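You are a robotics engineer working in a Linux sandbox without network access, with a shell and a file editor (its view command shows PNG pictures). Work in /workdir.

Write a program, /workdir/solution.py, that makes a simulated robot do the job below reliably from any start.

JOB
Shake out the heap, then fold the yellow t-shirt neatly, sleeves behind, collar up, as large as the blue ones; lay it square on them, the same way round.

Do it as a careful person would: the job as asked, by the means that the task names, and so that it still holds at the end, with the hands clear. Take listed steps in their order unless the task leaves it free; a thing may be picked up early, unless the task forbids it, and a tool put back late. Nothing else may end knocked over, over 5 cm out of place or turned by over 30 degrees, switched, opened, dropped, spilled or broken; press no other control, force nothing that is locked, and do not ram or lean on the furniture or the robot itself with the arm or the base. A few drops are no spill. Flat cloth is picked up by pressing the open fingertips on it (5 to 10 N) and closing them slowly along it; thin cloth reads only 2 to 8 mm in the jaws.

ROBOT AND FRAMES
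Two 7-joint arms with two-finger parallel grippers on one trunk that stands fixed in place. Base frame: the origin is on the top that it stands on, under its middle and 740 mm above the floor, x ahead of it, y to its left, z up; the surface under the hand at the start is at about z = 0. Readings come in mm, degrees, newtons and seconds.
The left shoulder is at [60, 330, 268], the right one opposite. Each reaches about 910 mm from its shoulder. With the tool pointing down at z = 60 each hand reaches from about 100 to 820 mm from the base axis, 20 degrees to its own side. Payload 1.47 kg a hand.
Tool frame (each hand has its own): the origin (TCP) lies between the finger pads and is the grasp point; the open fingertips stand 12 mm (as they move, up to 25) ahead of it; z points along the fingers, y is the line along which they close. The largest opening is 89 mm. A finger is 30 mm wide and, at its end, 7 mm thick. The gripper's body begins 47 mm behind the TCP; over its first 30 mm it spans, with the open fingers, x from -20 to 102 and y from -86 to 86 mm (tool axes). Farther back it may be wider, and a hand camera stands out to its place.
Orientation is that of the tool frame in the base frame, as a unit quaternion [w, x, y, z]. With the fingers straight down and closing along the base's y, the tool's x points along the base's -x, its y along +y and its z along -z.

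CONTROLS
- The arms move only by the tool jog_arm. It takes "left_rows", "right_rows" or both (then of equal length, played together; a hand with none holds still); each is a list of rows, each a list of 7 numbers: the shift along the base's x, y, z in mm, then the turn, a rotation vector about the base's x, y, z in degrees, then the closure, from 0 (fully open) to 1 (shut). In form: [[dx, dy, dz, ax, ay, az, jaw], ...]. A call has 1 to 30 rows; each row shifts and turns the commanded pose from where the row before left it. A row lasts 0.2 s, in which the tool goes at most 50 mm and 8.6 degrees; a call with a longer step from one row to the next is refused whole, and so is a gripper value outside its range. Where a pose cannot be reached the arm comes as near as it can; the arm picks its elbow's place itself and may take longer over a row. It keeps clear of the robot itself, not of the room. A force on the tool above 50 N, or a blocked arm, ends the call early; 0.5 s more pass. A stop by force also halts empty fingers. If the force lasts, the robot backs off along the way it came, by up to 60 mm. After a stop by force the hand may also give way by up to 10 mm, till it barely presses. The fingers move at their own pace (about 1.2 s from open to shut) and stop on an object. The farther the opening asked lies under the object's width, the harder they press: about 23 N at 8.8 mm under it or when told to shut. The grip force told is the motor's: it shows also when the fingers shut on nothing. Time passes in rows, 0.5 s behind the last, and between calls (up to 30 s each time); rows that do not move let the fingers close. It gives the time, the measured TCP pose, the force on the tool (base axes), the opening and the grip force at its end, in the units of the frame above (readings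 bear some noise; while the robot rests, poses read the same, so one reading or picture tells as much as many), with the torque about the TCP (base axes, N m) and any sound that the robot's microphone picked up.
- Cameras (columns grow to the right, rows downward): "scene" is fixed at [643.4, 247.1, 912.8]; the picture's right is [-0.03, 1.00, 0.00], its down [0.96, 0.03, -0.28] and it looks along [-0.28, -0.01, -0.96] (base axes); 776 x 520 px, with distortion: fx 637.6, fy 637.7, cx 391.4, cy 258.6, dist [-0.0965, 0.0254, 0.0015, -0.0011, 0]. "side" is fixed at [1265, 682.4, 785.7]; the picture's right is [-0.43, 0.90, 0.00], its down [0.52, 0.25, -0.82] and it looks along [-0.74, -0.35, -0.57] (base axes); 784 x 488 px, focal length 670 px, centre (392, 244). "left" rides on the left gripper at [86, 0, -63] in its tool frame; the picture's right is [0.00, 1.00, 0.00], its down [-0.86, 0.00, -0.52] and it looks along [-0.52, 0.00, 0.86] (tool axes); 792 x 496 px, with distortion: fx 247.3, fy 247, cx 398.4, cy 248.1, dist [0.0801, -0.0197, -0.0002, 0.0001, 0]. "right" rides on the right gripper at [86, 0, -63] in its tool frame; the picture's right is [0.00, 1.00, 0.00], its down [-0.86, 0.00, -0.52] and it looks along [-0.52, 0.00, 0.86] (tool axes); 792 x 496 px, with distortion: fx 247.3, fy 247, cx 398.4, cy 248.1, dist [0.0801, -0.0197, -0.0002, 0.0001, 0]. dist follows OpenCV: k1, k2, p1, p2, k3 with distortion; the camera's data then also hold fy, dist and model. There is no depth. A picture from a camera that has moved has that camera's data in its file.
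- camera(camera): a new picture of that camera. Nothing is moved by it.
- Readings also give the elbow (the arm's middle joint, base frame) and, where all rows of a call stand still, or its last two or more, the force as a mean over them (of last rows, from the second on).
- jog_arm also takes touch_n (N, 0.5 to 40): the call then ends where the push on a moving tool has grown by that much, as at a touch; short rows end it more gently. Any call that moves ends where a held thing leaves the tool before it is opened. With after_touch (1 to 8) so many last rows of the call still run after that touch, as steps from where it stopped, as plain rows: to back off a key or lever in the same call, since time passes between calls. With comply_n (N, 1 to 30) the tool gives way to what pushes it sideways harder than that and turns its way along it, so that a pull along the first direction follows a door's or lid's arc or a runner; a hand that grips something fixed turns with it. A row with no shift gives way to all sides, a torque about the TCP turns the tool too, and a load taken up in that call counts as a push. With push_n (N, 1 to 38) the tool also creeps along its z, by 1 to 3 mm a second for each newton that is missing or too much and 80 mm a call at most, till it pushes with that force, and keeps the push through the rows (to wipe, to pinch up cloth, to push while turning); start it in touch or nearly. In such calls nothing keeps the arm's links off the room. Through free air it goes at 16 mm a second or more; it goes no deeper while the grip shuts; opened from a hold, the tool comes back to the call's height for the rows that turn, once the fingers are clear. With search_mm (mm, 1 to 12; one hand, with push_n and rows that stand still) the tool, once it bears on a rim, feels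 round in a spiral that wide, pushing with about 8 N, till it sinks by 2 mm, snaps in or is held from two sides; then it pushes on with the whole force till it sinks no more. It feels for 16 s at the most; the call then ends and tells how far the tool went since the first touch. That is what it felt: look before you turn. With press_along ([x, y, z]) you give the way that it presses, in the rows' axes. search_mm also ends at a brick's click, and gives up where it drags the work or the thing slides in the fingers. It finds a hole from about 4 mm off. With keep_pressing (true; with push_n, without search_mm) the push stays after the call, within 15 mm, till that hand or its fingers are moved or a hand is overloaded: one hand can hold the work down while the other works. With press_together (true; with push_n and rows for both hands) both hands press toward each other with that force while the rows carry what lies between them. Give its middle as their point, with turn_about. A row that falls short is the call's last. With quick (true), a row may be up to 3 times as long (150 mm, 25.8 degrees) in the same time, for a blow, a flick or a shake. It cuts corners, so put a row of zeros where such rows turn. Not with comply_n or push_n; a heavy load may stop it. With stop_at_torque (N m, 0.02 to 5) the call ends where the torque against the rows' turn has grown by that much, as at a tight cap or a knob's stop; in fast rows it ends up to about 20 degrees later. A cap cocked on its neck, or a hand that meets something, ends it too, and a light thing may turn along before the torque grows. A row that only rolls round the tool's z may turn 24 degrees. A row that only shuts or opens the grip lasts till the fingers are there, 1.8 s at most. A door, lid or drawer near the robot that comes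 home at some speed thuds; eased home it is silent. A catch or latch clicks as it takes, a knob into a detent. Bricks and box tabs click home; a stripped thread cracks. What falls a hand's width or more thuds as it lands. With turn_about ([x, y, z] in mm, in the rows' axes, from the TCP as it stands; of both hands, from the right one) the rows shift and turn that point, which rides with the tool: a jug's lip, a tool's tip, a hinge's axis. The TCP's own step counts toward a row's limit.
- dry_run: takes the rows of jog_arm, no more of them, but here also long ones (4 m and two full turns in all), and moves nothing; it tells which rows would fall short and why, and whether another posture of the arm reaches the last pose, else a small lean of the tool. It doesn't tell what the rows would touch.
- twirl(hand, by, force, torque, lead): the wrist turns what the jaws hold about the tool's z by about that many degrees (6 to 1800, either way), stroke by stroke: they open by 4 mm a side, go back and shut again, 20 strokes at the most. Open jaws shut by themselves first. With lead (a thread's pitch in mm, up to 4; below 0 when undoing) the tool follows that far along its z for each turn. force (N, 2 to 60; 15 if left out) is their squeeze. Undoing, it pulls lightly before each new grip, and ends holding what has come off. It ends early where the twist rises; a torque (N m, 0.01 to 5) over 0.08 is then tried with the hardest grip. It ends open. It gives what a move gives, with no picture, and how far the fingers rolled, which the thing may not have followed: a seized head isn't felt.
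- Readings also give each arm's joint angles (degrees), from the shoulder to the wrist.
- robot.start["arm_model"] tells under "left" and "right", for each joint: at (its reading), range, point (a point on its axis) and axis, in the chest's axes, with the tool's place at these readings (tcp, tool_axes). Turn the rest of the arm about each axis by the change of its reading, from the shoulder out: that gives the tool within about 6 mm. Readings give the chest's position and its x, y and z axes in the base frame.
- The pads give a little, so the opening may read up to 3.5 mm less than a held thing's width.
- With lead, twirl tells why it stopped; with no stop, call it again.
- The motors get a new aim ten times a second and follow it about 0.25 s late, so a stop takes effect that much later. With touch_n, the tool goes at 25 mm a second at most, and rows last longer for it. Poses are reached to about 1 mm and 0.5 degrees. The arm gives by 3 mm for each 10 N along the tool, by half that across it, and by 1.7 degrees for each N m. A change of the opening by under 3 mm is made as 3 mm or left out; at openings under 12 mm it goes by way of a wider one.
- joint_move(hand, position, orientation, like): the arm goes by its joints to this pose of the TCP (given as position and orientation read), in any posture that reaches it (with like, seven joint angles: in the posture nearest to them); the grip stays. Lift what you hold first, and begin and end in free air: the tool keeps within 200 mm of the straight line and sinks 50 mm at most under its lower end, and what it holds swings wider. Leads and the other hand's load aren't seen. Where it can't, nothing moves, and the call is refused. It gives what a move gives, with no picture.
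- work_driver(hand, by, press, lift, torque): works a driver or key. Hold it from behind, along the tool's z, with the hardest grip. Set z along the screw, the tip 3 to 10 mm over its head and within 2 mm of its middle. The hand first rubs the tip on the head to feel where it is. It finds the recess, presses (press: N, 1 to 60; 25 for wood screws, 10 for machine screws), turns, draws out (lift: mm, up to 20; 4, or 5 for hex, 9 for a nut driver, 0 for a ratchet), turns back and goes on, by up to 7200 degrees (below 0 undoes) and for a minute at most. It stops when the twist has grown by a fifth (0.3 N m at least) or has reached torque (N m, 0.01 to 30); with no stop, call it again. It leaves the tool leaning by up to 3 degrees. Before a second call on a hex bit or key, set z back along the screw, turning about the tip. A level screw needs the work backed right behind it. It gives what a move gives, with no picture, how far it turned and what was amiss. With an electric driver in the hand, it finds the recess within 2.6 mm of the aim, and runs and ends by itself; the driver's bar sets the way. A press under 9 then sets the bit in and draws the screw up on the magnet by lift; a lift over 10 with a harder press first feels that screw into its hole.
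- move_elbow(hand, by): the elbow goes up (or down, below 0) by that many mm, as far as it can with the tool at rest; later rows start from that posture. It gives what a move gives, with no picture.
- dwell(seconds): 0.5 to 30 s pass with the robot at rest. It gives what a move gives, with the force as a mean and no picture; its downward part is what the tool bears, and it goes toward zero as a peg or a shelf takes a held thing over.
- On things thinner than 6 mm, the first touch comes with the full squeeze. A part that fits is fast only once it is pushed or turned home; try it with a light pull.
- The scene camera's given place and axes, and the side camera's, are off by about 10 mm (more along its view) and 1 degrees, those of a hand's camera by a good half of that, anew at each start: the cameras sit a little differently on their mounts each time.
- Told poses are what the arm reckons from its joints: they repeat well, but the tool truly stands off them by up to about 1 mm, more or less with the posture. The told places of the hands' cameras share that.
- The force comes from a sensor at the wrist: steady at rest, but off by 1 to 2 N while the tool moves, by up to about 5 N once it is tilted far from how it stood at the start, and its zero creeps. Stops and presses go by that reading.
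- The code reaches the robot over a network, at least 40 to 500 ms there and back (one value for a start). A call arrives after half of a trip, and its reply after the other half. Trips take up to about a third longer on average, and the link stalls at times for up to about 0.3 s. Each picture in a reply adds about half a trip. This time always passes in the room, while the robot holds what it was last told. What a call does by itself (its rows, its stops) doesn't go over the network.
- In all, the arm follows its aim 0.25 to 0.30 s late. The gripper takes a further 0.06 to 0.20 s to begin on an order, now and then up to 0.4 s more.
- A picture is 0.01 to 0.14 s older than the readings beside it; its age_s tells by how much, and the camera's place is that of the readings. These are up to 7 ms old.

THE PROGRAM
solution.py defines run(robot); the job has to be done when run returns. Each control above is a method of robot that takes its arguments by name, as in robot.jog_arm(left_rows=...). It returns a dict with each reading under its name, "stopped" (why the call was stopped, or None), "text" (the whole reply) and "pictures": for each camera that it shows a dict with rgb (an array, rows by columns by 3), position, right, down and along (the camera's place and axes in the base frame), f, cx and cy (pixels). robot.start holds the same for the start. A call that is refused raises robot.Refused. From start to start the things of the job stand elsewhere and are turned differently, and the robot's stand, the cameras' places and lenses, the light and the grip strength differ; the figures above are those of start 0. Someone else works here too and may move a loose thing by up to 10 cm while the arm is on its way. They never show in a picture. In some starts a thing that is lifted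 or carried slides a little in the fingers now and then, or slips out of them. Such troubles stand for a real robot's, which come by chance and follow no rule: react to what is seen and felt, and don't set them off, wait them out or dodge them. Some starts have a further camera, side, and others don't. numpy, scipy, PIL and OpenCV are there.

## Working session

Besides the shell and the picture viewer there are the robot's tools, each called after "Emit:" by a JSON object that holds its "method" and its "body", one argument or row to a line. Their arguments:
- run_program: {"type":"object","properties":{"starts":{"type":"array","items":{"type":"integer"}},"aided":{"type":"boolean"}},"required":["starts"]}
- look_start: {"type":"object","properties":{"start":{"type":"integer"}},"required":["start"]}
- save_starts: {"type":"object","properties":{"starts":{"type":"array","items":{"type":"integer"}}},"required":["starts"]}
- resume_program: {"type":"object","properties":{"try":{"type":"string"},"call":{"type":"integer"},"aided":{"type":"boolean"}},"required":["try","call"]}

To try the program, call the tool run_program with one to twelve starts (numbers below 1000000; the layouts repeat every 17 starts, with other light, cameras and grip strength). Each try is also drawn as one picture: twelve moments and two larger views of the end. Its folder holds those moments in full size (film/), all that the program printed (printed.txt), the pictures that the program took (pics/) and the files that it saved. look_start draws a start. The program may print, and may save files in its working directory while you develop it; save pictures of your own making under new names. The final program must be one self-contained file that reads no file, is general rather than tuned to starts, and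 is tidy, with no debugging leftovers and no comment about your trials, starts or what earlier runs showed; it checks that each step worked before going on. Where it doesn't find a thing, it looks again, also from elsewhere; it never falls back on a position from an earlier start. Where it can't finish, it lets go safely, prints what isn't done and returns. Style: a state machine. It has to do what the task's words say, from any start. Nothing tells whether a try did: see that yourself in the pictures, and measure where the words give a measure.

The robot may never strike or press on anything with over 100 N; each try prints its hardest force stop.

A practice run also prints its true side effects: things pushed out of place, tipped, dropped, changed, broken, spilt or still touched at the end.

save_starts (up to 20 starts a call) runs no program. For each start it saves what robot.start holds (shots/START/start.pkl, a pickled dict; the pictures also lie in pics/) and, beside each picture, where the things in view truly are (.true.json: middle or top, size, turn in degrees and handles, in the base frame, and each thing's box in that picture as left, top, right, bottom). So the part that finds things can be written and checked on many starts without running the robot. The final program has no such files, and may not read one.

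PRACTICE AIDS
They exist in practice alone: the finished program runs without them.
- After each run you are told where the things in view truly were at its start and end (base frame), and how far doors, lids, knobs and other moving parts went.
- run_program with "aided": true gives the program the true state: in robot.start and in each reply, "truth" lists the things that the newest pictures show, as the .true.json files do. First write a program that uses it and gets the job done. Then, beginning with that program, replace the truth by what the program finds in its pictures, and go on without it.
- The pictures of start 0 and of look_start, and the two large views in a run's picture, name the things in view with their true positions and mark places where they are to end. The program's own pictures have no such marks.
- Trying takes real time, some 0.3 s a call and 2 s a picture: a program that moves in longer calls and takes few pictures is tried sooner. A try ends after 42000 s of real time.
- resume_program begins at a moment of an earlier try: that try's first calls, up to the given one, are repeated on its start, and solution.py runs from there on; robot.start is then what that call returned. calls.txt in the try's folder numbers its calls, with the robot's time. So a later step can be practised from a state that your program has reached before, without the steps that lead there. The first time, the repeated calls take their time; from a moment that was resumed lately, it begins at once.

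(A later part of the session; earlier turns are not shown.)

```bash
cd /workdir; cat src/b_arm.py src/c_body.py
```

```text
# ---------------------------------------------------------------- the arms and the room

# Spheres round the right arm standing upright: link, place from the shoulder, radius. The left is its mirror image.
LINK_SPHERES = np.array([
    (0, 0, 0, -225, 54), (0, 0, 0, -150, 46), (0, 0, 0, -70, 46), (0, 0, 15, 0, 50),
    (1, 0, 75, 0, 52), (1, 0, 80, 65, 50), (1, 0, 65, 135, 52), (1, 0, 0, 155, 48),
    (2, 10, 0, 225, 48), (2, 52, 15, 293, 48), (2, 52, -30, 293, 48),
    (3, 52, -80, 293, 48), (3, 15, -80, 345, 48), (3, -25, -60, 390, 48), (3, -25, 0, 400, 47),
    (4, -25, 0, 470, 44), (4, -25, -50, 555, 40), (4, -25, -55, 635, 42),
    (5, -25, 0, 635, 45), (5, -101, 0, 625, 48), (5, -101, 0, 700, 46)], float)
# A hand's place is that of its shut fingertips, this far ahead of the TCP.
TIP = 25.0
# Spheres round the gripper and its camera, in tool axes from the fingertips.
TOOL_SPHERES = np.array([(0, 0, -155, 52), (0, 0, -110, 48), (0, 52, -73, 30), (0, -52, -73, 30),
                         (86, 0, -88, 24), (-45, 0, -115, 25), (0, 0, -35, 22)], float)
RADII = np.r_[LINK_SPHERES[:, 4], TOOL_SPHERES[:, 3]]
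SHOULDER, WRIST, GRIPPER = 8, 17, len(LINK_SPHERES)   # where these parts end or begin among the spheres
POLE = [((0, 0, 0), (0, 0, 60), 50), ((45, 0, 100), (-100, 0, 100), 32),
        ((-5, 0, 120), (-160, 0, 780), 24), ((-110, -25, 825), (-110, 25, 825), 75)]
TABLE_LENGTH, TABLE_DEPTH = 1430.0, 810.0
SHELF_DEPTH, SHELF_HEIGHT, SHELF_MARGIN = 300.0, 678.0, 30.0


class Arm:
    """Kinematics of one arm, for many postures at once (radians)."""

    def __init__(self, model, chest, mirrored):
        self.at = np.radians(model["at"])
        self.limits = np.radians(model["range"])
        self.points = np.array(model["point"]) + chest
        self.axes = unit(model["axis"])
        self.base = at_height(self.points[0], 0)
        self.tool = Rotation.from_matrix(np.array(model["tool_axes"]).T).as_matrix()
        self.tip = np.array(model["tcp"]) + chest + TIP * self.tool[:, 2]
        self.cross = np.array([np.cross(np.eye(3), a) for a in self.axes])
        self.cross2 = self.cross @ self.cross
        turns, shifts = self.chain(np.zeros((1, 7)))
        link = LINK_SPHERES[:, 0].astype(int)
        upright = self.points[0] + LINK_SPHERES[:, 1:4] * [1, -1 if mirrored else 1, 1]
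        self.link = np.r_[link, np.full(len(TOOL_SPHERES), 6)]
        self.centres = np.r_[np.einsum("sab,sa->sb", turns[0, link], upright - shifts[0, link]),
                             self.tip + TOOL_SPHERES[:, :3] @ self.tool.T]

    def chain(self, q):
        d = (q - self.at)[..., None, None]
        turns = np.eye(3) + np.sin(d) * self.cross + (1 - np.cos(d)) * self.cross2
        shifts = self.points[..., None] - turns @ self.points[..., None]
        for j in range(1, 7):
            shifts[:, j] = shifts[:, j - 1] + turns[:, j - 1] @ shifts[:, j]
            turns[:, j] = turns[:, j - 1] @ turns[:, j]
        return turns, shifts[..., 0]

    def pose(self, q):
        turns, shifts = self.chain(q)
        return turns[:, 6] @ self.tip + shifts[:, 6], turns[:, 6] @ self.tool

    def spheres(self, q):
        turns, shifts = self.chain(q)
        return np.einsum("nsab,sb->nsa", turns[:, self.link], self.centres) + shifts[:, self.link]

    def follow(self, q, position, frame, steps):
        """Go toward tool poses with the least joint motion, as the arm's controller does. Also gives the miss."""
        for _ in range(steps):
            turns, shifts = self.chain(q)
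            tip = turns[:, 6] @ self.tip + shifts[:, 6]
            axes = (turns @ self.axes[..., None])[..., 0]
            levers = tip[:, None] - (turns @ self.points[..., None])[..., 0] - shifts
            jacobian = np.concatenate([np.cross(axes, levers), 200 * axes], 2)
            m = frame @ np.swapaxes(turns[:, 6] @ self.tool, 1, 2)
            twist = np.stack([m[:, 2, 1] - m[:, 1, 2], m[:, 0, 2] - m[:, 2, 0], m[:, 1, 0] - m[:, 0, 1]], 1) / 2
            angle = np.arctan2(norm(twist), (np.einsum("nii->n", m) - 1) / 2)
            error = np.c_[position - tip, 200 * unit(twist) * angle[:, None]]
            gram = np.swapaxes(jacobian, 1, 2) @ jacobian + 30 * np.eye(6)
            dq = (jacobian @ np.linalg.solve(gram, error[..., None]))[..., 0]
            dq *= np.minimum(1, 0.5 / np.maximum(np.abs(dq).max(1), 1e-9))[:, None]
            q = np.clip(q + dq, self.limits[:, 0], self.limits[:, 1])
        return q, norm(error)

    def postures(self, position, frame, swivel):
        """An elbow-up posture for each tool pose, with the elbow swung out by about so much. Also gives the miss."""
        wrist = position - 272 * frame[:, :, 2] - self.points[0]
        around = np.arctan2(wrist[:, 1], wrist[:, 0])
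        reach = np.clip(norm(wrist) - 50, 120, 620)
        hand = self.axes[0, 2]
        q = np.zeros((len(position), 7))
        q[:, 2] = swivel
        q[:, 0] = hand * around - 0.7 * q[:, 2]
        q[:, 3] = 0.4 + np.arccos((reach ** 2 - 298 ** 2 - 351 ** 2) / (2 * 298 * 351))
        q[:, 1] = np.arctan2(norm(wrist[:, :2]), wrist[:, 2]) - 0.5 * q[:, 3]
        q[:, 5] = np.pi - q[:, 1] - q[:, 3]
        twist = turn_between(self.pose(q)[1], frame)
        q[:, 6] = -hand * twist[:, 2]
        return self.follow(np.clip(q, self.limits[:, 0], self.limits[:, 1]), position, frame, 14)


class Room:
    """The table, with a wall and shelves along one side, a wall at one end and a fan off the other."""

    def __init__(self, angle, end, wall):
        self.axes = np.array([heading(angle), heading(angle + 90), UP])   # to the free end, to the wall, up
        self.end, self.wall = end, wall
        self.pile = None

    def on_table(self, points):
        """How far inside the table's outline the points lie."""
        u, v = points @ self.axes[0] - self.end, points @ self.axes[1] - self.wall
        return np.minimum(np.minimum(-u, u + TABLE_LENGTH), np.minimum(-v, v + TABLE_DEPTH))

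    def from_walls(self, points):
        return np.minimum(self.wall - points @ self.axes[1], points @ self.axes[0] - self.end + TABLE_LENGTH)

    def ground(self, points):
        """The height at which cloth would lie at these points: it drapes down from the pile."""
        if self.pile is None:
            return 0 * points[..., 0]
        return self.pile.height * np.clip(0.85 - self.pile.outside(points) / 50, 0, 1)

    def gaps(self, centres):
        """The gap between each sphere of an arm and the nearest fixed thing."""
        u, v, z = np.moveaxis(centres @ self.axes.T - [self.end, self.wall, 0], -1, 0)
        beside, below = np.maximum(-SHELF_DEPTH - v, 0), np.maximum(SHELF_HEIGHT - z, 0)
        shelf = np.sqrt(beside ** 2 + below ** 2 + np.maximum(u - 10, 0) ** 2)
        along = np.maximum(np.minimum(np.abs(u + 215), np.abs(u + TABLE_LENGTH - 215)) - 25, 0)
        bracket = np.sqrt(along ** 2 + np.maximum(-255 - v, 0) ** 2 + np.maximum(SHELF_HEIGHT - 25 - z, 0) ** 2)
        fan = np.sqrt((u - 470) ** 2 + (v + 420) ** 2 + (z - 250) ** 2) - 260
        gap = np.minimum.reduce([shelf - SHELF_MARGIN, bracket - SHELF_MARGIN / 2, fan, -v, u + TABLE_LENGTH])
        for a, b, radius in POLE:
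            gap = np.minimum(gap, segment_distance(centres, a, b) - radius)
        floor = np.hypot(z - self.ground(centres), np.minimum(self.on_table(centres), 0))
        gap[..., SHOULDER:-1] = np.minimum(gap, floor + 12)[..., SHOULDER:-1]
        return gap - RADII


def sphere_gaps(a, a_radii, b, b_radii):
    """For each sphere of a, the gap to the nearest of b."""
    squares = (a * a).sum(-1)[..., None] + (b * b).sum(-1)[..., None, :] - 2 * a @ np.swapaxes(b, -1, -2)
    return (np.sqrt(np.maximum(squares, 0)) - b_radii).min(-1) - a_radii


def easy_lean(away):
    """How far the tool had best lean outward at points this far from its arm's foot: more where high or far."""
    radius, z = norm(away[..., :2]), away[..., 2]
    return np.maximum(np.clip((z - 200) * 0.22, 0, 75) * np.clip((radius - 220) / 250, 0, 1),
                      np.clip((np.hypot(radius, 0.5 * z) - 660) * 0.27, 0, 70))


class Planner:
    """Finds postures and paths that keep the arms off the room, the pole and each other."""

    def __init__(self, arms, room):
        self.arms, self.room = arms, room
        self.rng = np.random.default_rng(0)
        # What stays of an arm wherever it is moved aside: its column and the room round its shoulder.
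        rank = np.arange(len(RADII))
        column = np.where(rank[:, None] < 4, UP * (45 + 70 * rank[:, None]),
                          55 * heading(60.0 * rank) + UP * (270 + 60 * ((rank[:, None] - 4) // 6)))
        self.columns = {hand: arm.base + column for hand, arm in arms.items()}

    def clearance(self, hand, q, others=None):
        """The least gap in each posture; others are the other arm's spheres."""
        centres = self.arms[hand].spheres(q)
        gap = self.room.gaps(centres)[:, 4:].min(1)
        own = sphere_gaps(centres[:, WRIST:], RADII[WRIST:], centres[:, :SHOULDER + 1], RADII[:SHOULDER + 1])
        gap = np.minimum(gap, own.min(1) + 5)
        if others is not None:
            gap = np.minimum(gap, sphere_gaps(centres, RADII, others, RADII).min(1))
        return gap

    def strain(self, hand, q, miss, others=None):
        """Under 1 for a posture with room to spare, over 10 for one that will not do."""
        limits = self.arms[hand].limits
        spare = np.degrees(np.minimum(q - limits[:, 0], limits[:, 1] - q)).min(1)
        gap = self.clearance(hand, q, others)
        return (np.maximum(40 - gap, 0) / 9) ** 2 + (np.maximum(10 - spare, 0) / 2.5) ** 2 + np.maximum(miss - 3, 0)

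    def roll(self, hand, q, positions, frames, others=None):
        """Follow key poses (paths, keys, ...) from postures q. Gives the worst strain and the postures at the keys."""
        arm = self.arms[hand]
        worst = np.zeros(len(q))
        visited = [q]
        for k in range(1, positions.shape[1]):
            shift, turn = positions[:, k] - positions[:, k - 1], turn_between(frames[:, k - 1], frames[:, k])
            parts = int(np.clip(max(np.median(norm(shift)) / 70, np.median(norm(turn)) / 0.3), 0, 7)) + 1
            for t in np.arange(1, parts + 1) / parts:
                q, miss = arm.follow(q, positions[:, k - 1] + t * shift, spin(t * turn) @ frames[:, k - 1], 3)
                near = others if others is None or others.ndim == 2 else others[k - 1] + t * (others[k] - others[k - 1])
                worst = np.maximum(worst, self.strain(hand, q, miss, near))
            visited.append(q)
        return worst, np.stack(visited, 1)

    def shape(self, hand, keys, others, rounds=7, count=72):
        """Choose the tool's frames along a path, within what each key allows, and the posture to begin in."""
        arm = self.arms[hand]
        positions = np.array([key.position for key in keys])
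        yaws = np.array([key.yaw for key in keys])
        loose = np.array([[key.roll, key.pitch, key.swing] for key in keys])
        wanted = np.array([key.frame() for key in keys])
        easy = easy_lean(positions - arm.base)[:, None] * heading(bearing(positions - arm.base) - 90)
        mean = np.clip(np.einsum("kab,ka->kb", tool_down(yaws), easy), -loose, loose)
        spread = np.minimum(loose, 50) * 0.5
        best = None
        for attempt in range(rounds):
            drift = self.rng.normal(size=(count, 1, 3)) * 0.7 + self.rng.normal(size=(count, len(keys), 3)) * 0.6
            drift[:8] = 0
            offsets = np.clip(mean + spread * drift, -loose, loose)
            if best is not None:
                offsets[0] = best[3]
            axes = np.radians(offsets[..., None, :]) * tool_down(yaws)
            frames = spin(axes[..., 2]) @ spin(axes[..., 0] + axes[..., 1]) @ wanted
            if best is None:
                q, miss = arm.postures(np.tile(positions[0], (count, 1)), frames[:, 0], 0.55 * self.rng.normal(size=count))
            else:
                q = best[2][0] + 0.25 * self.rng.normal(size=(count, 7)) * (np.arange(count) > 0)[:, None]
                q, miss = arm.follow(q, positions[0], frames[:, 0], 7)
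            worst, visited = self.roll(hand, q, np.tile(positions, (count, 1, 1)), frames, others)
            worst += np.maximum(miss - 3, 0)
            cost = (worst + 1.5 * ((offsets / np.maximum(loose, 1)) ** 2).mean(1).sum(1)
                    + 0.25 * np.abs(np.diff(visited, axis=1)).max(2).sum(1) + 0.3 * np.abs(visited[:, 0, 2]))
            order = np.argsort(cost)
            best = worst[order[0]], frames[order[0]], visited[order[0]], offsets[order[0]], cost[order[0]]
            mean = offsets[order[:8]].mean(0)
            spread = 0.5 * spread + 0.6 * offsets[order[:8]].std(0)
            if (attempt >= 2 and best[0] < 0.7) or (attempt >= 2 and best[0] > 400 / attempt):
                break
        return Course(hand, keys, best[1], best[2], best[0], best[4])

    def route(self, hand, start, goal, others, floor):
        """Postures that lead from start to goal by straight joint moves, the hand staying above floor.
        Among the postures tried on the way are some with the arm tucked in, to turn past the pole."""
        arm = self.arms[hand]
        ends = np.array([start, goal])
        at_ends = self.clearance(hand, ends, others)
        floor = min(floor, arm.pose(ends)[0][:, 2].min() - 15)

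        def roomy(q):
            """Only near a tight start or goal may the arm be as tight as there."""
            least = (at_ends - 3 + 25 * np.abs(q[:, None] - ends).max(2)).min(1)
            return self.clearance(hand, q, others) > np.minimum(least, 22)

        def free(a, b):
            q = (a[:, None] + np.linspace(0, 1, 22)[:, None] * (b - a)[:, None]).reshape(-1, 7)
            ok = roomy(q) & (arm.pose(q)[0][:, 2] > floor)
            return ok.reshape(len(a), -1).all(1)

        if free(ends[:1], ends[1:])[0]:
            return [goal]
        trees = [[[start]], [[goal]]]
        for attempt in range(14):
            mix = self.rng.uniform(-0.1, 1.1, size=(150, 7))
            via = start + mix * (goal - start) + self.rng.normal(size=(150, 7)) * (0.2 + 0.06 * attempt)
            if attempt:
                via[:60, 1:6] = np.radians([-42, 0, 156, 0, 66] + self.rng.normal(size=(60, 5)) * [12, 12, 9, 15, 20])
                via[:30, 0] = ends[np.arange(30) % 2, 0] + 0.15 * self.rng.normal(size=30)
            via = np.clip(via, arm.limits[:, 0] + 0.1, arm.limits[:, 1] - 0.1)
            via = via[roomy(via)]
            if not len(via):
                continue
            links = []
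            for tree in trees:
                tips = np.array([branch[-1] for branch in tree])
                nearest = np.abs(via[:, None] - tips).max(2).argmin(1)
                links.append((nearest, free(tips[nearest], via)))
            both = np.flatnonzero(links[0][1] & links[1][1])
            if len(both):
                paths = [trees[0][links[0][0][i]] + [via[i]] + trees[1][links[1][0][i]][::-1] for i in both]
                path = min(paths, key=lambda path: np.abs(np.diff(path, axis=0)).max(1).sum())
                short = [start]
                while len(path) > 1:
                    reached = free(np.tile(path[0], (len(path) - 1, 1)), np.array(path[1:]))
                    path = path[1 + max(np.flatnonzero(reached), default=0):]
                    short.append(path[0])
                return short[1:]
            for tree, (nearest, ok) in zip(trees, links):
                tree += [tree[nearest[i]] + [via[i]] for i in np.flatnonzero(ok)[:25]]
        return None


class Key:
    """A key point of a hand's path. The tool points down at a yaw and leans along a level vector, in degrees.
    The planner may add as much turn about the tool's x (roll), y (pitch) and z (swing) as given."""

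    def __init__(self, position, yaw, roll, pitch, swing, lean=0 * UP):
        self.position, self.yaw = np.array(position, float), float(yaw)
        self.roll, self.pitch, self.swing, self.lean = roll, pitch, swing, lean

    def frame(self):
        return tool_down(self.yaw, norm(self.lean), bearing(self.lean))


class Course:
    """A planned path: its keys with the tool's frame and the arm's posture at each."""

    def __init__(self, hand, keys, frames, postures, strain, cost):
        self.hand, self.frames, self.postures, self.strain, self.cost = hand, frames, postures, strain, cost
        self.positions = np.array([key.position for key in keys])
        self.ok = strain < 10

    def pose(self, index):
        """The tool's pose at a key, or part of the way on to the next."""
        key, share = int(index), index % 1
        if not share:
            return self.positions[key], self.frames[key]
        return (self.positions[key] + share * (self.positions[key + 1] - self.positions[key]),
                spin(share * turn_between(self.frames[key], self.frames[key + 1])) @ self.frames[key])


# ---------------------------------------------------------------- the controls

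WIDEST = 89.0


class Body:
    """The robot's controls with its newest readings."""

    def __init__(self, robot):
        self.robot, self.now = robot, robot.start
        chest = np.array(robot.start["chest position"], float)
        self.arms = {hand: Arm(robot.start["arm_model"][hand], chest, hand == "left") for hand in HANDS}
        self.opening = {hand: WIDEST for hand in HANDS}

    def call(self, control, **arguments):
        self.now = getattr(self.robot, control)(**arguments)
        return self.now

    def look(self, camera):
        return View(self.robot.camera(camera=camera)["pictures"][camera])

    def pose(self, hand):
        w, x, y, z = self.now[hand + "_orientation"]
        frame = Rotation.from_quat([x, y, z, w]).as_matrix()
        return self.now[hand + "_position"] + TIP * frame[:, 2], frame

    def posture(self, hand):
        return np.radians(self.now[hand + "_joint angles"])

    def spheres(self, hand):
        return self.arms[hand].spheres(self.posture(hand)[None])[0]

    def width(self, hand):
        return self.now[hand + "_width"]

    def swing(self, hand, goal, splits=3):
        """Go straight by the joints to a posture, in pieces that keep the tool near a straight line."""
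        start = self.posture(hand)
        if np.abs(goal - start).max() < 0.02:
            return
        steps = np.linspace(0, 1, 13)[:, None]
        path, frames = self.arms[hand].pose(start + steps * (goal - start))
        direct = (segment_distance(path, path[0], path[-1]).max() < 150
                  and path[:, 2].min() > min(path[0, 2], path[-1, 2]) - 35)
        if direct or not splits:
            x, y, z, w = Rotation.from_matrix(frames[-1]).as_quat()
            try:
                reply = self.call("joint_move", hand=hand, position=(path[-1] - TIP * frames[-1, :, 2]).tolist(),
                                  orientation=[float(w), float(x), float(y), float(z)],
                                  like=np.degrees(goal).tolist())
            except self.robot.Refused:
                if not splits:
                    Rows(self, [hand]).to({hand: (path[-1], frames[-1])}).play()
                    return
            else:
                if reply["stopped"]:
                    raise Trouble(f"the {hand} arm was stopped: {reply['stopped']}")
                return
        self.swing(hand, (start + goal) / 2, splits - 1)
        self.swing(hand, goal, splits - 1)


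class Rows:
    """Rows for one hand or both, built from poses and then played."""

    def __init__(self, body, hands):
        self.body = body
        self.poses = {hand: body.pose(hand) for hand in hands}
        self.opening = {hand: body.opening[hand] for hand in hands}
        self.rows = {hand: [] for hand in hands}

    def to(self, poses, speed=240.0, opening=None, least=1):
        """Go to the poses at a speed in mm/s, the jaws going evenly to an opening."""
        shifts = {hand: place - self.poses[hand][0] - TIP * (frame - self.poses[hand][1])[:, 2]
                  for hand, (place, frame) in poses.items()}
        turns = {hand: np.degrees(turn_between(self.poses[hand][1], poses[hand][1])) for hand in poses}
        count = max(least, *(int(np.ceil(max(norm(shifts[hand]) * 5 / speed, norm(turns[hand]) / max(8.2, speed / 30))))
                             for hand in poses))
        for hand in poses:
            goal = self.opening[hand] if opening is None else opening
            for gap in np.linspace(self.opening[hand], goal, count + 1)[1:]:
                self.rows[hand].append(np.r_[shifts[hand] / count, turns[hand] / count, 1 - gap / WIDEST])
            self.poses[hand], self.opening[hand] = poses[hand], goal
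        return self

    def by(self, shift, speed=240.0, opening=None, least=1):
        """Shift all hands alike, or each by its own shift."""
        shifts = shift if isinstance(shift, dict) else dict.fromkeys(self.poses, shift)
        return self.to({hand: (p + shifts[hand], frame) for hand, (p, frame) in self.poses.items()}, speed, opening, least)

    def rest(self, count):
        return self.by(np.zeros(3), least=count)

    def play(self, **options):
        rows = {hand: np.array(rows) for hand, rows in self.rows.items()}
        for first in range(0, len(next(iter(rows.values()))), 30):
            part = {hand: rows[hand][first:first + 30] for hand in rows}
            if any(norm(r[:, :3]).max() > 49.9 or norm(r[:, 3:6]).max() > 8.5 for r in part.values()):
                options["quick"] = True
            reply = self.body.call("jog_arm", **{hand + "_rows": part[hand].tolist() for hand in part}, **options)
            for hand in part:
                reached = part[hand][-1, 6] == part[hand][0, 6] or not reply["stopped"]
                self.body.opening[hand] = (1 - part[hand][-1, 6]) * WIDEST if reached else self.body.width(hand)
            if reply["stopped"] and "touch_n" not in options:
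                raise Trouble(f"the move was stopped: {reply['stopped']}")
            if reply["stopped"]:
                return
```

```bash
cd /workdir; cat src/d_sight.py
```

```text
# ---------------------------------------------------------------- seeing

CAMERA_PLACE = np.array([86.0, 0.0, -63.0 - TIP])
CAMERA_AXES = np.array([[0, 1, 0], [-0.857, 0, -0.515], [-0.515, 0, 0.857]])
FINGER_SPHERES = np.array([(0, side * y, z - TIP, r) for side in (-1, 1)
                           for y, z, r in ((49, 3, 15), (50, -14, 17), (54, -32, 21), (72, -48, 24))]
                          + [(0, 0, -110, 44)], float)
POLE_SPHERES = np.array([(*(np.array(a) + t * np.subtract(b, a)), radius + 8) for a, b, radius in POLE
                         for t in np.linspace(0, 1, int(norm(np.subtract(b, a)) / radius) + 2)])


def tints(rgb, blur=0.8):
    """Warmth (yellow against blue), redness (red against green) and brightness of each pixel."""
    smooth = cv2.GaussianBlur(rgb.astype(np.float32), (0, 0), blur) + 3
    red, green, blue = np.moveaxis(np.log(smooth), -1, 0)
    return (red + green) / 2 - blue, red - green, smooth.mean(2)


def yellowness(rgb):
    """Above 0 on the yellow shirt."""
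    warmth, redness, brightness = tints(rgb)
    least = 0.54 - 0.14 * np.clip((35 - brightness) / 20, 0, 1)
    return np.minimum(warmth - least, np.minimum(redness + 0.05, 0.3 + 0.2 * warmth - redness) * 3)


def blueness(rgb):
    """Above 0 on the blue shirts."""
    warmth, redness, _ = tints(rgb, 1.2)
    return np.minimum(-0.09 - warmth, -0.1 - redness)


def grey_warmth(warmth, redness, brightness):
    """The warmth of grey things in a picture: the colder of its two peaks, grey and wood."""
    usable = (brightness > 45) & (brightness < 235) & (redness > -0.2)
    counts, edges = np.histogram(warmth[usable], bins=120, range=(-0.4, 0.8))
    counts, levels = np.sqrt(ndi.gaussian_filter1d(counts.astype(float), 2.5)), (edges[1:] + edges[:-1]) / 2
    wood = ndi.maximum_filter1d(np.r_[counts[27:], np.zeros(27)], 11)
    score = (counts + 0.05 * counts.max()) * (wood + 0.25 * counts.max()) * np.exp(-((levels - 0.04) / 0.3) ** 2)
    return levels[score.argmax()]


def find_room(views, bases):
    """Fit the table's outline to the wood in the views; the walls are where no veined floor shows beyond it."""
    step = 6
    line = np.arange(-1410, 1411, step)
    cells = np.stack([*np.meshgrid(line, line, indexing="ij"), np.zeros((len(line),) * 2)], -1)
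    wood, plain, veins = np.zeros((3,) + cells.shape[:2], np.float32)
    for view in views:
        warmth, redness, brightness = tints(view.rgb, 1.2)
        warmth = warmth - grey_warmth(warmth, redness, brightness)
        telling = (brightness > 35) & (warmth > -0.2) & (warmth < 0.8) & (redness > -0.25)
        votes = np.where(telling, np.where(warmth > 0.135, 1, -1), 0).astype(np.float32)
        shade = np.log(view.rgb.mean(2, dtype=np.float32) + 5)
        grain = np.abs(cv2.GaussianBlur(shade, (0, 0), 1.5) - cv2.GaussianBlur(shade, (0, 0), 4))
        grain = cv2.medianBlur(np.clip(grain * 3000, 0, 255).astype(np.uint8), 31).astype(np.float32)
        pixels = view.project(cells)
        votes = cv2.remap(votes, pixels, None, cv2.INTER_NEAREST) * (norm(cells - view.position) < 3 * view.position[2])
        wood += votes > 0
        plain += votes < 0
        veins += (votes < 0) * cv2.remap(grain, pixels, None, cv2.INTER_NEAREST)
    score = np.where(wood > 0, 1, np.where(plain > 0, -0.6, 0)).astype(np.float32)
    fits = []
    for angle in np.arange(180.0):
        turned = cv2.warpAffine(score, cv2.getRotationMatrix2D((len(line) // 2,) * 2, -angle, 1), score.shape)
        inside = cv2.boxFilter(turned, -1, (int(TABLE_DEPTH / step), int(TABLE_LENGTH / step)),
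                               normalize=False, borderType=cv2.BORDER_CONSTANT)
        for base in bases:
            inside[np.abs(line - base @ heading(angle)) > TABLE_LENGTH / 2 - 30] = -1e8
            inside[:, np.abs(line - base @ heading(angle + 90)) > TABLE_DEPTH / 2 - 30] = -1e8
        i, j = np.unravel_index(inside.argmax(), inside.shape)
        fits.append((inside[i, j], angle, line[i], line[j]))
    _, angle, middle_u, middle_v = max(fits)
    u, v = cells @ heading(angle) - middle_u, cells @ heading(angle + 90) - middle_v
    known = (plain > 0) & (wood == 0)

    def floor_share(beyond, beside):
        strip = known & (beyond > 30) & (beyond < 300) & beside
        return (veins[strip] > 25 * plain[strip]).sum() / (50 + strip.sum())

    side = np.sign(sum(s * (floor_share(s * u - TABLE_LENGTH / 2, np.abs(v) < 300)
                            - floor_share(s * v - TABLE_DEPTH / 2, np.abs(u) < TABLE_LENGTH / 2)) for s in (1, -1))) or 1
    return Room(angle - 180 * (side < 0), side * middle_u + TABLE_LENGTH / 2, side * middle_v + TABLE_DEPTH / 2)


def unhidden(eye, points, spheres):
    """Whether each point can be seen from the eye past the spheres (x, y, z, radius). Eyes may be many."""
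    rays = points - eye[..., None, :]
    length = norm(rays)[..., None]
    centres = spheres[..., :3] - eye[..., None, :]
    along = rays @ np.swapaxes(centres, -1, -2) / length
    nearest = np.clip(along, 0, length)
    squares = (centres ** 2).sum(-1)[..., None, :] - 2 * along * nearest + nearest ** 2
    return (squares > spheres[..., None, :, 3] ** 2).all(-1)


def with_radii(centres, radii):
    return np.concatenate([centres, np.broadcast_to(radii[:, None], centres.shape[:-1] + (1,))], -1)


def own_blinds(centres, position, frame):
    """The spheres of an arm that can stand before its own hand camera."""
    fingers = position[..., None, :] + FINGER_SPHERES[:, :3] @ np.swapaxes(frame, -1, -2)
    return np.concatenate([with_radii(centres[..., :WRIST, :], RADII[:WRIST] + 10),
                           with_radii(fingers, FINGER_SPHERES[:, 3])], -2)


class Grid:
    """Level cells; columns run along the base's x, rows along its y."""

    def __init__(self, origin, step):
        self.origin, self.step = origin, step

    def index(self, points):
        return (np.asarray(points)[..., :2] - self.origin[:2]) / self.step

    def place(self, indices):
        indices = np.asarray(indices, float)
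        return np.concatenate([self.origin[:2] + indices * self.step, 0 * indices[..., :1]], -1)

    def at(self, values, points):
        column, row = np.moveaxis(self.index(points), -1, 0)
        found = ndi.map_coordinates(values, [np.ravel(row), np.ravel(column)], order=1, mode="nearest")
        return found.reshape(row.shape)


class Chart(Grid):
    """A square as seen from above, put together from views, the most trusted first.
    What it shows is taken to lie at a height over the table or, if draped, over the table and the pile."""

    def __init__(self, centre, half, views, room, height, draped=True, step=2.0):
        super().__init__(at_height(centre, height) - [half, half, 0], step)
        line = np.arange(int(2 * half / step) // 5 * 5) * step
        self.cells = self.origin + np.stack([*np.meshgrid(line, line), np.zeros((len(line),) * 2)], -1)
        self.cells[..., 2] += draped * room.ground(self.cells)
        self.near_table = room.on_table(self.cells) > -70
        self.source = np.full(self.cells.shape[:2], -1)
        self.layers = []
        coarse = self.cells[2::5, 2::5]
        for index, view in enumerate(views):
            pixels = view.project(self.cells)
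            clear = unhidden(view.position, coarse.reshape(-1, 3), view.blinds).reshape(coarse.shape[:2])
            if view.position[2] > SHELF_HEIGHT:
                for level in (SHELF_HEIGHT, min(SHELF_HEIGHT + 200, view.position[2])):
                    crossing = coarse + (view.position - coarse) * level / view.position[2]
                    clear &= crossing @ room.axes[1] < room.wall - SHELF_DEPTH - 15
            seen = np.kron(clear, np.ones((5, 5), bool))
            seen &= view.holds(pixels)
            self.source[seen & (self.source < 0)] = index
            self.layers.append((view, pixels))

    def merged(self, measure, unknown=-1):
        """A measure of the pictures, laid out on the chart."""
        layers = [cv2.remap(measure(view.rgb), pixels, None, cv2.INTER_LINEAR) for view, pixels in self.layers]
        merged = np.full_like(layers[0], unknown)
        for index, values in enumerate(layers):
            merged[self.source == index] = values[self.source == index]
        return merged

    def outline(self, colour, least=4000.0):
        """The outline of the largest patch of a colour, or None."""
        mask = largest_patch((self.merged(colour) > 0) & self.near_table)
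        return Outline(self, mask) if mask.sum() * self.step ** 2 > least else None

    def hidden(self, points):
        """Whether no view shows these points."""
        return self.at(np.pad(self.source[1:-1, 1:-1] < 0, 1, constant_values=True).astype(float), points) > 0


def largest_patch(mask):
    labels, count = ndi.label(ndi.binary_opening(mask, iterations=1))
    if not count:
        return np.zeros_like(mask)
    return ndi.binary_fill_holes(labels == np.bincount(labels.ravel())[1:].argmax() + 1)


class Outline:
    """The outline of a patch on a grid: its rim in steps of about 8 mm, with the way inward at each."""

    def __init__(self, grid, mask):
        self.grid, self.mask = grid, mask
        self.area = mask.sum() * grid.step ** 2
        inner, outer = (cv2.distanceTransform(m.astype(np.uint8), cv2.DIST_L2, 5) for m in (mask, ~mask))
        self.depth = (inner - outer - mask + 0.5) * grid.step
        stride = int(8 / grid.step)
        self.points = grid.place(np.argwhere(mask[::stride, ::stride])[:, ::-1] * stride)
        self.centre = self.points.mean(0)
        contour = max(cv2.findContours(mask.astype(np.uint8), cv2.RETR_EXTERNAL, cv2.CHAIN_APPROX_NONE)[0], key=len)
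        line = ndi.gaussian_filter1d(grid.place(contour[::-1, 0]), 3.5 / grid.step, axis=0, mode="wrap")
        line = np.r_[line, line[:1]]
        along = np.r_[0, np.cumsum(norm(np.diff(line, axis=0)))]
        steps = np.linspace(0, along[-1], max(int(along[-1] / 8), 8), endpoint=False)
        self.rim = np.stack([np.interp(steps, along, column) for column in line.T], 1)
        self.inward = np.cross(UP, unit(ndi.gaussian_filter1d(self.rim, 2.2, axis=0, order=1, mode="wrap")))

    def inside(self, points):
        """How far inside the outline the points lie."""
        return self.grid.at(self.depth, points)

    def extent(self, start, direction):
        """How far the patch reaches from a point in a direction."""
        steps = np.arange(0, 400.0)
        return np.max(steps[self.inside(start + steps[:, None] * direction) > 0], initial=0)

    def box(self, eye=None, height=0.0):
        """The rectangle along the patch's four edges. An eye beyond an edge also sees the flank under it."""
        angle = cv2.minAreaRect(self.rim[:, :2].astype(np.float32))[2]
        for _ in range(3):
            frame, edges, slopes = Frame(self.centre, angle), [], []
            for outward in heading(angle + np.array([-90.0, 0, 90, 180])):
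                out, along = (self.rim - frame.origin) @ outward, (self.rim - frame.origin) @ np.cross(UP, outward)
                on_edge = (out > 0) & (np.abs(along - (along.max() + along.min()) / 2) < 0.36 * np.ptp(along))
                edges.append(np.percentile(out[on_edge], 60))
                slopes.append(np.polyfit(along[on_edge], out[on_edge], 1)[0])
                if eye is not None:
                    edges[-1] -= max((eye - frame.origin) @ outward - edges[-1], 0) * height / eye[2]
            angle -= np.degrees(np.median(slopes))
        right, top, left, bottom = edges
        return Box(frame.at([(right - left) / 2, (top - bottom) / 2]), frame.angle, [right + left, top + bottom], height)

    def features(self):
        """The shape as seen from each point of the rim, in that point's own axes."""
        count = len(self.rim)
        axes = np.stack([self.inward, np.cross(self.inward, UP)], 1)
        steps = np.array([2, 4, 7, 12, 20, 34])
        steps = np.r_[steps, -steps]
        neighbours = self.rim[(np.arange(count)[:, None] + steps) % count] - self.rim[:, None]
        neighbours = neighbours @ np.swapaxes(axes, 1, 2) / (4.0 * np.abs(steps)[:, None])
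        radii = np.repeat([45.0, 95, 170, 270, 390], 9)
        fan = heading(np.outer([34, 30, 26, 20, 15], np.arange(-4, 5)).ravel())[:, :2] * radii[:, None]
        around = np.tanh(self.inside(self.rim[:, None] + fan @ axes) / (0.3 * radii))
        middle = (axes @ (self.centre - self.rim)[..., None])[..., 0] / 120
        whole = np.tile([self.area / 4e4 - 2.7, count / 50 - 3.5], (count, 1))
        return np.c_[neighbours.reshape(count, -1), around, middle, whole].astype(np.float32)


# The right half of the flat shirt's outline, from the middle of the hem.
HEM, ARMPIT, CUFF, SLEEVE_TIP = (170, 0), (170, 265), (206, 260), (262, 340)
SHOULDER_TIP, NECK_SIDE, NAPE = (149, 427), (54, 473), (0, 462)
LENGTH = NECK_SIDE[1]


def pattern(folds=None):
    """Points round the flat shirt. Folds tell for each side (1, -1) that is folded in how far out the fold lies."""
    halves = []
    for side in (1, -1):
        corners = [HEM, ARMPIT, CUFF, SLEEVE_TIP, SHOULDER_TIP]
        if folds and side in folds:
            corners = [(folds[side], 0), (folds[side], np.interp(folds[side], *zip(NECK_SIDE, SHOULDER_TIP)))]
        corners = np.array([(0, 0), *corners, NECK_SIDE, NAPE]) * [side, 1]
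        halves += [np.linspace(a, b, int(norm(b - a) / 15) + 1, endpoint=False) for a, b in zip(corners, corners[1:])]
    return np.concatenate(halves)


def fit_pattern(outline, points, guesses):
    """The frame near one of the guesses in which the pattern's points lie best on the outline, and its misfit."""
    def depths(pose):
        return outline.inside(Frame([pose[0], pose[1], 0], pose[2] / 3).at(points))

    fits = []
    for guess in guesses:
        pose = np.r_[guess.origin[:2], 3 * guess.angle]
        for scale in (25, 6):
            fit = least_squares(depths, pose, loss="cauchy", f_scale=scale, max_nfev=25,
                                jac=lambda p: np.stack([depths(p + d) - depths(p - d) for d in np.eye(3)], 1) / 2)
            pose = fit.x
        fits.append((fit.cost, pose))
    cost, pose = min(fits, key=lambda fit: fit[0])
    return Frame([pose[0], pose[1], 0], pose[2] / 3), cost / len(points)


def find_collar(views, frame, neck, height, play=24):
    """Look for the dark band of the front neckline under a point of the frame. Gives its contrast and its shift."""
    arc = np.radians(np.arange(-60, 61, 6.0))
    normal = np.stack([np.sin(arc), -np.cos(arc)], 1)
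    shifts = np.stack(np.meshgrid(*[np.arange(-play, play + 1, 2.0)] * 2), -1).reshape(-1, 2)
    best = (0.0, np.zeros(2))
    for view in views:
        probes = frame.at(neck + 70 * normal[::4]) + height * UP
        pixels = view.project(probes)
        if not (unhidden(view.position, probes, view.blinds).all() and view.holds(pixels).all()):
            continue
        shade = np.log(cv2.GaussianBlur(view.rgb.mean(2, dtype=np.float32), (0, 0), 1.1) + 5)
        for radius in (50, 58, 66):
            rings = [neck + [0, radius - 64] + shifts[:, None] + (radius + d) * normal for d in (-11, 0, 11)]
            inner, band, outer = (cv2.remap(shade, view.project(frame.at(ring) + height * UP), None, cv2.INTER_LINEAR)
                                  for ring in rings)
            contrast = np.clip(np.minimum(inner, outer) - band, -0.1, 0.12).mean(1)
            best = max(best, (contrast.max(), shifts[contrast.argmax()]), key=lambda found: found[0])
    return best
```

```bash
cd /workdir; cat src/e_moves.py
```

```text
# ---------------------------------------------------------------- moving the hands

PINCH_FORCE = 7.0
HOVER = 105.0
STEEPEST = 54.0             # the most that the tool may lean in a pinch


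class Reach:
    """A coarse table of how hard it is for a hand to be at a place, with its best lean."""
    LEVELS = np.array([5, 140, 280, 420, 560, 700])
    LINE = np.arange(-960, 961, 40.0)

    def __init__(self, planner, hand):
        arm = planner.arms[hand]
        self.base = arm.base
        cells = np.stack(np.meshgrid(self.LINE, self.LINE, self.LEVELS, indexing="ij"), -1)
        near = (norm(cells[..., :2]) < 960) & (planner.room.on_table(cells + arm.base) > -330)
        away = cells[near]
        costs = np.full(len(away), 40.0)
        for extra, swivel in ((0, 0), (25, 0), (-25, 0), (0, 0.6), (0, -0.6), (0, 1.1), (0, -1.1)):
            hard = (costs > 2) & (norm(away) < (850 if swivel else 1200))
            low, around = away[hard, 2] < 100, bearing(away[hard])
            lean = np.minimum(easy_lean(away[hard]) + extra, np.where(low, STEEPEST, 90))
            q, miss = arm.postures(away[hard] + arm.base, tool_down(around, lean, around), swivel)
            strain = planner.strain(hand, q, miss, planner.columns[other(hand)])
            costs[hard] = np.minimum(costs[hard], strain + (lean / np.where(low, 25, 70)) ** 2 + 2 * swivel ** 2)
        self.costs = np.full(near.shape, 40.0)
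        self.costs[near] = np.minimum(costs + (np.maximum(240 - norm(away[:, :2]), 0) / 55) ** 2, 40)

    def cost(self, points):
        x, y, z = np.moveaxis(points - self.base, -1, 0)
        index = [(x - self.LINE[0]) / 40, (y - self.LINE[0]) / 40, np.interp(z, self.LEVELS, range(len(self.LEVELS)))]
        return ndi.map_coordinates(self.costs, np.reshape(index, (3, -1)), order=1, mode="nearest").reshape(x.shape)

    def path_cost(self, paths):
        """The worst cost along paths (..., stages, 3); the arm cannot sweep through the pole."""
        away = paths - self.base
        beside, beyond = away @ np.cross(UP, -self.base) > 0, away @ unit(-self.base) > norm(self.base) - 40
        swept = (beside[..., 1:] != beside[..., :-1]) & (beyond[..., 1:] | beyond[..., :-1])
        return self.cost(paths).max(-1) + 40 * swept.any(-1)

    def bones(self, points):
        """Roughly where the arm is, from the upper arm to the gripper, with its hand at these points."""
        away, shoulder = points - self.base, self.base + 268 * UP
        lean = np.radians(easy_lean(away))[..., None]
        back = np.cos(lean) * UP - np.sin(lean) * unit(away * [1, 1, 0])
        wrist = points + 272 * back
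        span = wrist - shoulder
        rise = np.sqrt(np.maximum(345 ** 2 - norm(span) ** 2 / 4, 0))[..., None]
        elbow = shoulder + 0.46 * span + rise * unit(UP - unit(span) * unit(span)[..., 2:])
        return np.stack([(shoulder + elbow) / 2, elbow, (2 * elbow + wrist) / 3, (elbow + 2 * wrist) / 3, wrist,
                         points + 170 * back, points + 70 * back], -2)


class Grip:
    """A pinch near an edge: the point under the inner finger, which stays where it is, and the way out to the edge."""

    def __init__(self, held, outward, opening, play=10.0):
        self.held, self.outward, self.opening, self.play = held, unit(at_height(outward, 0)), opening, play
        self.middle = self.held + self.outward * opening / 2

    def yaws(self, base):
        """The tool's yaws that close the jaws across the edge, the easier first. A tool that has to lean
        far must close across its lean instead, so that both fingers touch."""
        radial = bearing(self.held - base)
        turn = wrap(2 * (bearing(self.outward) + 90 - radial)) / 2
        allowed = np.interp(easy_lean(self.middle - base), [3, 15, 35], [90, 45, 12])
        if allowed < 90:
            return [radial + np.clip(turn, -allowed, allowed)]
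        return [radial + turn, radial + turn - np.copysign(180, turn)]

    def keys(self, yaw, base):
        pitch = min(22 + easy_lean(self.middle - base), STEEPEST)
        return [Key(self.middle + UP * HOVER, yaw, 12, pitch + 10, self.play + 10), Key(self.middle, yaw, 0, pitch, self.play)]


def lean_apart(keys):
    """Where two hands come close, point their fingers toward each other so that the wrists have room."""
    for pair in zip(*keys.values()) if len(keys) == 2 else ():
        for key, partner in (pair, pair[::-1]):
            toward = (partner.position - key.position) * [1, 1, 0]
            lean = np.clip((230 - norm(toward)) / 5, 0, 18) * unit(toward)
            key.lean = key.lean + (lean if key.roll else (lean @ heading(key.yaw)) * heading(key.yaw))


class Handler:
    """Moves the hands about, looks with them, pinches cloth and lets it go."""

    def __init__(self, body, room):
        self.body, self.room = body, room
        self.planner = Planner(body.arms, room)
        self.rng = self.planner.rng
        self.reach = {hand: Reach(self.planner, hand) for hand in HANDS}
        self.bases = {hand: arm.base for hand, arm in body.arms.items()}
        self.posts = [(np.zeros(3), 46.0)] + [(base, 52.0) for base in self.bases.values()]

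    def free(self, points, overlap=0.0):
        """How far the points lie from the walls and the robot's feet, and from the table's edges and the pile,
        which they may overlap by so much."""
        gaps = [norm((points - post)[..., :2]) - radius - 12 for post, radius in self.posts]
        return np.minimum.reduce(gaps + [self.room.from_walls(points), self.room.on_table(points) + 0.7 * overlap,
                                         self.room.pile.outside(points) + overlap])

    def pair_cost(self, left, right):
        """How hard it is for the two hands to go along these paths (..., stages, 3) without the arms meeting."""
        cost = np.array(self.reach["left"].path_cost(left) + self.reach["right"].path_cost(right))
        near = cost < 40
        left, right = self.reach["left"].bones(left[near]), self.reach["right"].bones(right[near])
        cost[near] += (np.maximum(175 - sphere_gaps(left, 0, right, 0).min((1, 2)), 0) / 20) ** 2
        return cost

    # ---- going about with empty hands

    def steps(self, goals):
        """Joint moves that bring the hands to these postures in turn; where they block each other, one steps aside."""
        body, planner = self.body, self.planner

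        def orders():
            yield list(goals.items())
            yield list(goals.items())[::-1]
            for hand in HANDS * 3:
                busy = np.linspace(body.posture(other(hand)), goals[other(hand)], 5)
                refuge = self.aside(hand, busy, False)
                if refuge is not None:
                    yield [(hand, refuge), (other(hand), goals[other(hand)]), (hand, goals[hand])]

        for order in orders():
            stands = {hand: body.posture(hand) for hand in HANDS}
            steps = []
            for hand, goal in order:
                if np.abs(goal - stands[hand]).max() < 0.02:
                    continue
                others = body.arms[other(hand)].spheres(stands[other(hand)][None])[0]
                clear = planner.clearance(hand, goal[None], others)[0] > 8
                route = planner.route(hand, stands[hand], goal, others, HOVER) if clear else None
                if route is None:
                    break
                steps += [(hand, posture) for posture in route]
                stands[hand] = goal
            else:
                return steps
        raise Trouble("there is no free way for the arms")

    def travel(self, goals):
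        """Bring empty hands to these postures, planning anew where an arm comes out otherwise than asked."""
        goals = {**{hand: self.body.posture(hand) for hand in HANDS}, **goals}
        for _ in range(4):
            for hand, posture in self.steps(goals):
                self.body.swing(hand, posture)
                arrived = posture is goals[hand] or np.array_equal(posture, goals[hand])
                if arrived:
                    goals[hand] = self.body.posture(hand)
                if np.abs(self.body.posture(hand) - posture).max() > 0.2:
                    break
            else:
                return
        raise Trouble("the arms do not take the postures asked")

    def aside(self, hand, postures, carrying=True):
        """A posture for an idle hand, clear of the other arm in these postures and of what hangs from it; or None."""
        arm, now = self.body.arms[hand], self.body.posture(hand)
        around = self.rng.uniform(-150, 150, 250)
        places = arm.base + heading(around) * self.rng.uniform(220, 500, (250, 1)) + UP * self.rng.uniform(170, 310, (250, 1))
        q, miss = arm.postures(places, tool_down(around + self.rng.uniform(-60, 60, 250)), self.rng.normal(0, 0.3, 250))
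        q, miss = np.r_[now[None], q], np.r_[0, miss]
        busy = self.body.arms[other(hand)].spheres(np.r_[postures, (postures[1:] + postures[:-1]) / 2])[:, 4:]
        cloth = np.array([at_height(p, z) for p in busy[:, -1] for z in np.arange(0, p[2], 130)])
        centres = arm.spheres(q)[:, 4:]
        gap = sphere_gaps(centres, RADII[4:], busy.reshape(-1, 3), np.tile(RADII[4:], len(busy))).min(1)
        brush = sphere_gaps(centres, RADII[4:], cloth, 0).min(1) if carrying else np.inf
        strain = self.planner.strain(hand, q, miss)
        cost = strain + (np.maximum(70 - gap, 0) / 20) ** 2 + (np.maximum(150 - brush, 0) / 50) ** 2 + self.effort(now, q)
        cost[0] -= 1
        best = cost.argmin()
        return q[best] if gap[best] > 20 and strain[best] < 10 else None

    @staticmethod
    def effort(start, goals):
        """How far the postures are from the start; swinging the whole arm round counts most, above all past the pole."""
        past_pole = (goals[..., 0] + 0.7 * goals[..., 2] > 1.85) != (start[0] + 0.7 * start[2] > 1.85)
        return 0.5 * np.abs(goals - start).max(-1) + 0.8 * (goals[..., 0] - start[0]) ** 2 + 4 * past_pole

    def lookout(self, hand, points, weights, others, watcher=None):
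        """A posture in which the hand's camera sees the most of the points, from as steeply above as can be."""
        arm, count = self.body.arms[hand], 260
        middle = np.average(points, 0, weights + 1e-6)
        size = np.clip(norm(points - middle).max(), 170, 330)
        eyes = middle + self.rng.normal(size=(count, 3)) * [130, 130, 0]
        eyes += (arm.base - middle) * self.rng.uniform(0, 0.7, (count, 1)) ** 2
        eyes[:, 2] = size * self.rng.uniform(1.15, 1.9, count).clip(260 / size, 600 / size)
        level = tool_down(bearing(eyes - arm.base) + self.rng.uniform(-130, 130, count))
        aim = unit(middle + self.rng.normal(size=(count, 3)) * [40, 40, 0] - eyes)
        pivot = np.cross(level @ unit([-0.33, 0, 0.94]), aim)
        frames = spin(unit(pivot) * np.arcsin(norm(pivot))[:, None]) @ level
        places = eyes - frames @ CAMERA_PLACE
        q, miss = arm.postures(places, frames, self.rng.normal(0, 0.3, count))
        centres = arm.spheres(q)
        local = (points - eyes[:, None]) @ frames @ CAMERA_AXES.T
        seen = (np.abs(local[..., 0]) < 1.35 * local[..., 2]) & (np.abs(local[..., 1]) < 0.9 * local[..., 2])
        seen &= unhidden(eyes, points, own_blinds(centres, places, frames))
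        seen &= unhidden(eyes, points, POLE_SPHERES if others is None else np.r_[POLE_SPHERES, with_radii(others, RADII + 12)])
        steep = unit(eyes[:, None] - points)[..., 2]
        cost = (self.planner.strain(hand, q, miss, others) + 0.5 * self.effort(self.body.posture(hand), q)
                + 12 * np.average(1 - seen * steep ** 1.5, 1, weights + 1e-6) + 30 * (places[:, 2] < 175))
        if watcher is not None:
            eye, watched = watcher
            cost += 25 * (~unhidden(np.tile(eye, (count, 1)), watched, with_radii(centres, RADII + 20))).mean(1)
        best = cost.argmin()
        return cost[best], q[best], eyes[best], seen[best]

    def view(self, camera):
        """A new picture, with the spheres that may hide things in it."""
        view = self.body.look(camera)
        view.blinds = np.concatenate([POLE_SPHERES] + [
            own_blinds(self.body.spheres(hand), *self.body.pose(hand)) if hand == camera
            else with_radii(self.body.spheres(hand), RADII + 14) for hand in HANDS])
        return view

    def survey(self, points):
        """Views of the points from both hands and from the scene camera, the best first."""
        points = points[self.rng.permutation(len(points))[:90]]
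        ones = np.ones(len(points))
        found = {hand: self.lookout(hand, points, ones, None) for hand in HANDS}
        first = min(HANDS, key=lambda hand: found[hand][0])
        _, posture, eye, seen = found[first]
        others = self.body.arms[first].spheres(posture[None])[0]
        second = self.lookout(other(first), points, ones + 5 * ~seen, others, (eye, points))[1]
        self.travel({other(first): second, first: posture})
        return [self.view(camera) for camera in (first, other(first), "scene")]

    # ---- pinching and carrying

    def plan(self, keys):
        """Courses along the keys of one hand or both, or None."""
        lean_apart(keys)
        for order in [list(keys), list(keys)[::-1]][:len(keys)]:
            courses, others = {}, self.planner.columns[other(order[0])]
            if len(keys) == 2:
                others = np.array([np.r_[others[:GRIPPER], key.position + TOOL_SPHERES[:, :3] @ key.frame().T]
                                   for key in keys[order[1]]])
            for hand in order:
                courses[hand] = self.planner.shape(hand, keys[hand], others)
                if not courses[hand].ok:
                    break
                others = self.body.arms[hand].spheres(courses[hand].postures)
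            else:
                return courses
            if len(courses) == 1:
                return None
        return None

    def plan_any(self, options, keys_for):
        """The best grips and courses among options, which hold a grip and its aim for each hand; or None."""
        found = []
        for option in options:
            grips = {hand: grip for hand, (grip, _) in option.items()}
            for yaws in itertools.product(*(grip.yaws(self.bases[hand]) for hand, grip in grips.items())):
                courses = self.plan({hand: keys_for(*option[hand], yaw, self.bases[hand]) for hand, yaw in zip(option, yaws)})
                if courses:
                    found.append((sum(course.cost for course in courses.values()), grips, courses))
            if found:
                return min(found, key=lambda plan: plan[0])[1:]
        return None

    def hands_for(self, jobs):
        """Ways to give one or two jobs, each a grip and its aim, to the hands: the easier first, with its cost."""
        places = np.array([[grip.middle] for grip, _ in jobs])
        if len(jobs) == 1:
            ways = [(self.reach[hand].path_cost(places[0]), {hand: jobs[0]}) for hand in HANDS]
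        else:
            ways = zip(self.pair_cost(places, places[::-1]), (dict(zip(HANDS, jobs)), dict(zip(HANDS, jobs[::-1]))))
        return sorted((way for way in ways if way[0] < 38), key=lambda way: way[0])

    def approach(self, courses):
        """Bring the hands to the courses' first key, and an idle one out of the way."""
        goals = {hand: course.postures[0] for hand, course in courses.items()}
        if len(courses) == 1:
            (hand, course), = courses.items()
            goals = {other(hand): self.aside(other(hand), course.postures), **goals}
            if goals[other(hand)] is None:
                raise Trouble("there is no place for the idle arm")
        self.travel(goals)
        for hand, course in courses.items():
            posture = self.body.posture(hand)[None]
            if self.planner.roll(hand, posture, course.positions[None], course.frames[None])[0][0] > 12:
                raise Trouble(f"the {hand} arm cannot do the move from the posture it took")

    def pinch(self, grips, courses):
        """Come down to the courses' second key and pinch the cloth up."""
        down, opening = poses(courses, 1), max(grip.opening for grip in grips.values())
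        near = {hand: (place + 35 * UP, frame) for hand, (place, frame) in down.items()}
        Rows(self.body, courses).to(near, 150, opening, 4).to(down, 90).play()
        inward = {hand: frame[:, 1] * (frame[:, 1] @ (grips[hand].held - place)) * 0.85 for hand, (place, frame) in down.items()}
        (Rows(self.body, courses).rest(2).by(inward, opening=0.0, least=5)
         .play(push_n=PINCH_FORCE, press_along=[0, 0, -1]))
        self.check_hold(courses)

    def check_hold(self, hands):
        for hand in hands:
            if self.body.width(hand) < 1.0:
                raise Trouble(f"the {hand} hand holds no cloth")

    def let_go(self, courses):
        """Open a little, stroke the pinched cloth flat on the way to the last key but one, and leave by the last."""
        gap = max(self.body.width(hand) for hand in courses) + 24
        (Rows(self.body, courses).by(0.6 * UP, opening=gap, least=2).by(0.4 * UP)
         .to(poses(courses, -2), 120).to(poses(courses, -1), 250).by(10 * UP, opening=WIDEST).play())

    def let_go_anywhere(self):
        """After a trouble: lower what hangs from the hands, open them and rise clear of the table."""
        body = self.body
        busy = [hand for hand in HANDS if body.opening[hand] < WIDEST - 5 or body.pose(hand)[0][2] < HOVER - 15]
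        if not busy:
            return
        for lowering in (True, False):
            places = {hand: body.pose(hand)[0] for hand in busy}
            shifts = {hand: self.vertical(hand, HOVER + 25 - z if (z > HOVER + 25) == lowering else 0.0)
                      for hand, (_, _, z) in places.items()}
            if lowering:
                Rows(body, busy).by(shifts).by(3 * UP, opening=60.0, least=4).play()
            else:
                Rows(body, busy).by(shifts, 150).by(3 * UP, opening=WIDEST, least=2).play()

    def vertical(self, hand, wanted):
        """As much of a shift straight up or down as the arm has room for."""
        place, frame = self.body.pose(hand)
        posture, others = self.body.posture(hand)[None], self.body.spheres(other(hand))
        allowed = max(self.planner.strain(hand, posture, 0, others)[0] + 2, 12)
        shares = np.linspace(0, 1, 6)
        positions = place + shares[:, None, None] * np.array([0 * UP, wanted * UP])
        worst = self.planner.roll(hand, np.repeat(posture, 6, 0), positions, np.tile(frame, (6, 2, 1, 1)), others)[0]
        return np.max(shares[worst < allowed], initial=0) * wanted * UP


def poses(courses, index):
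    return {hand: course.pose(index) for hand, course in courses.items()}
```

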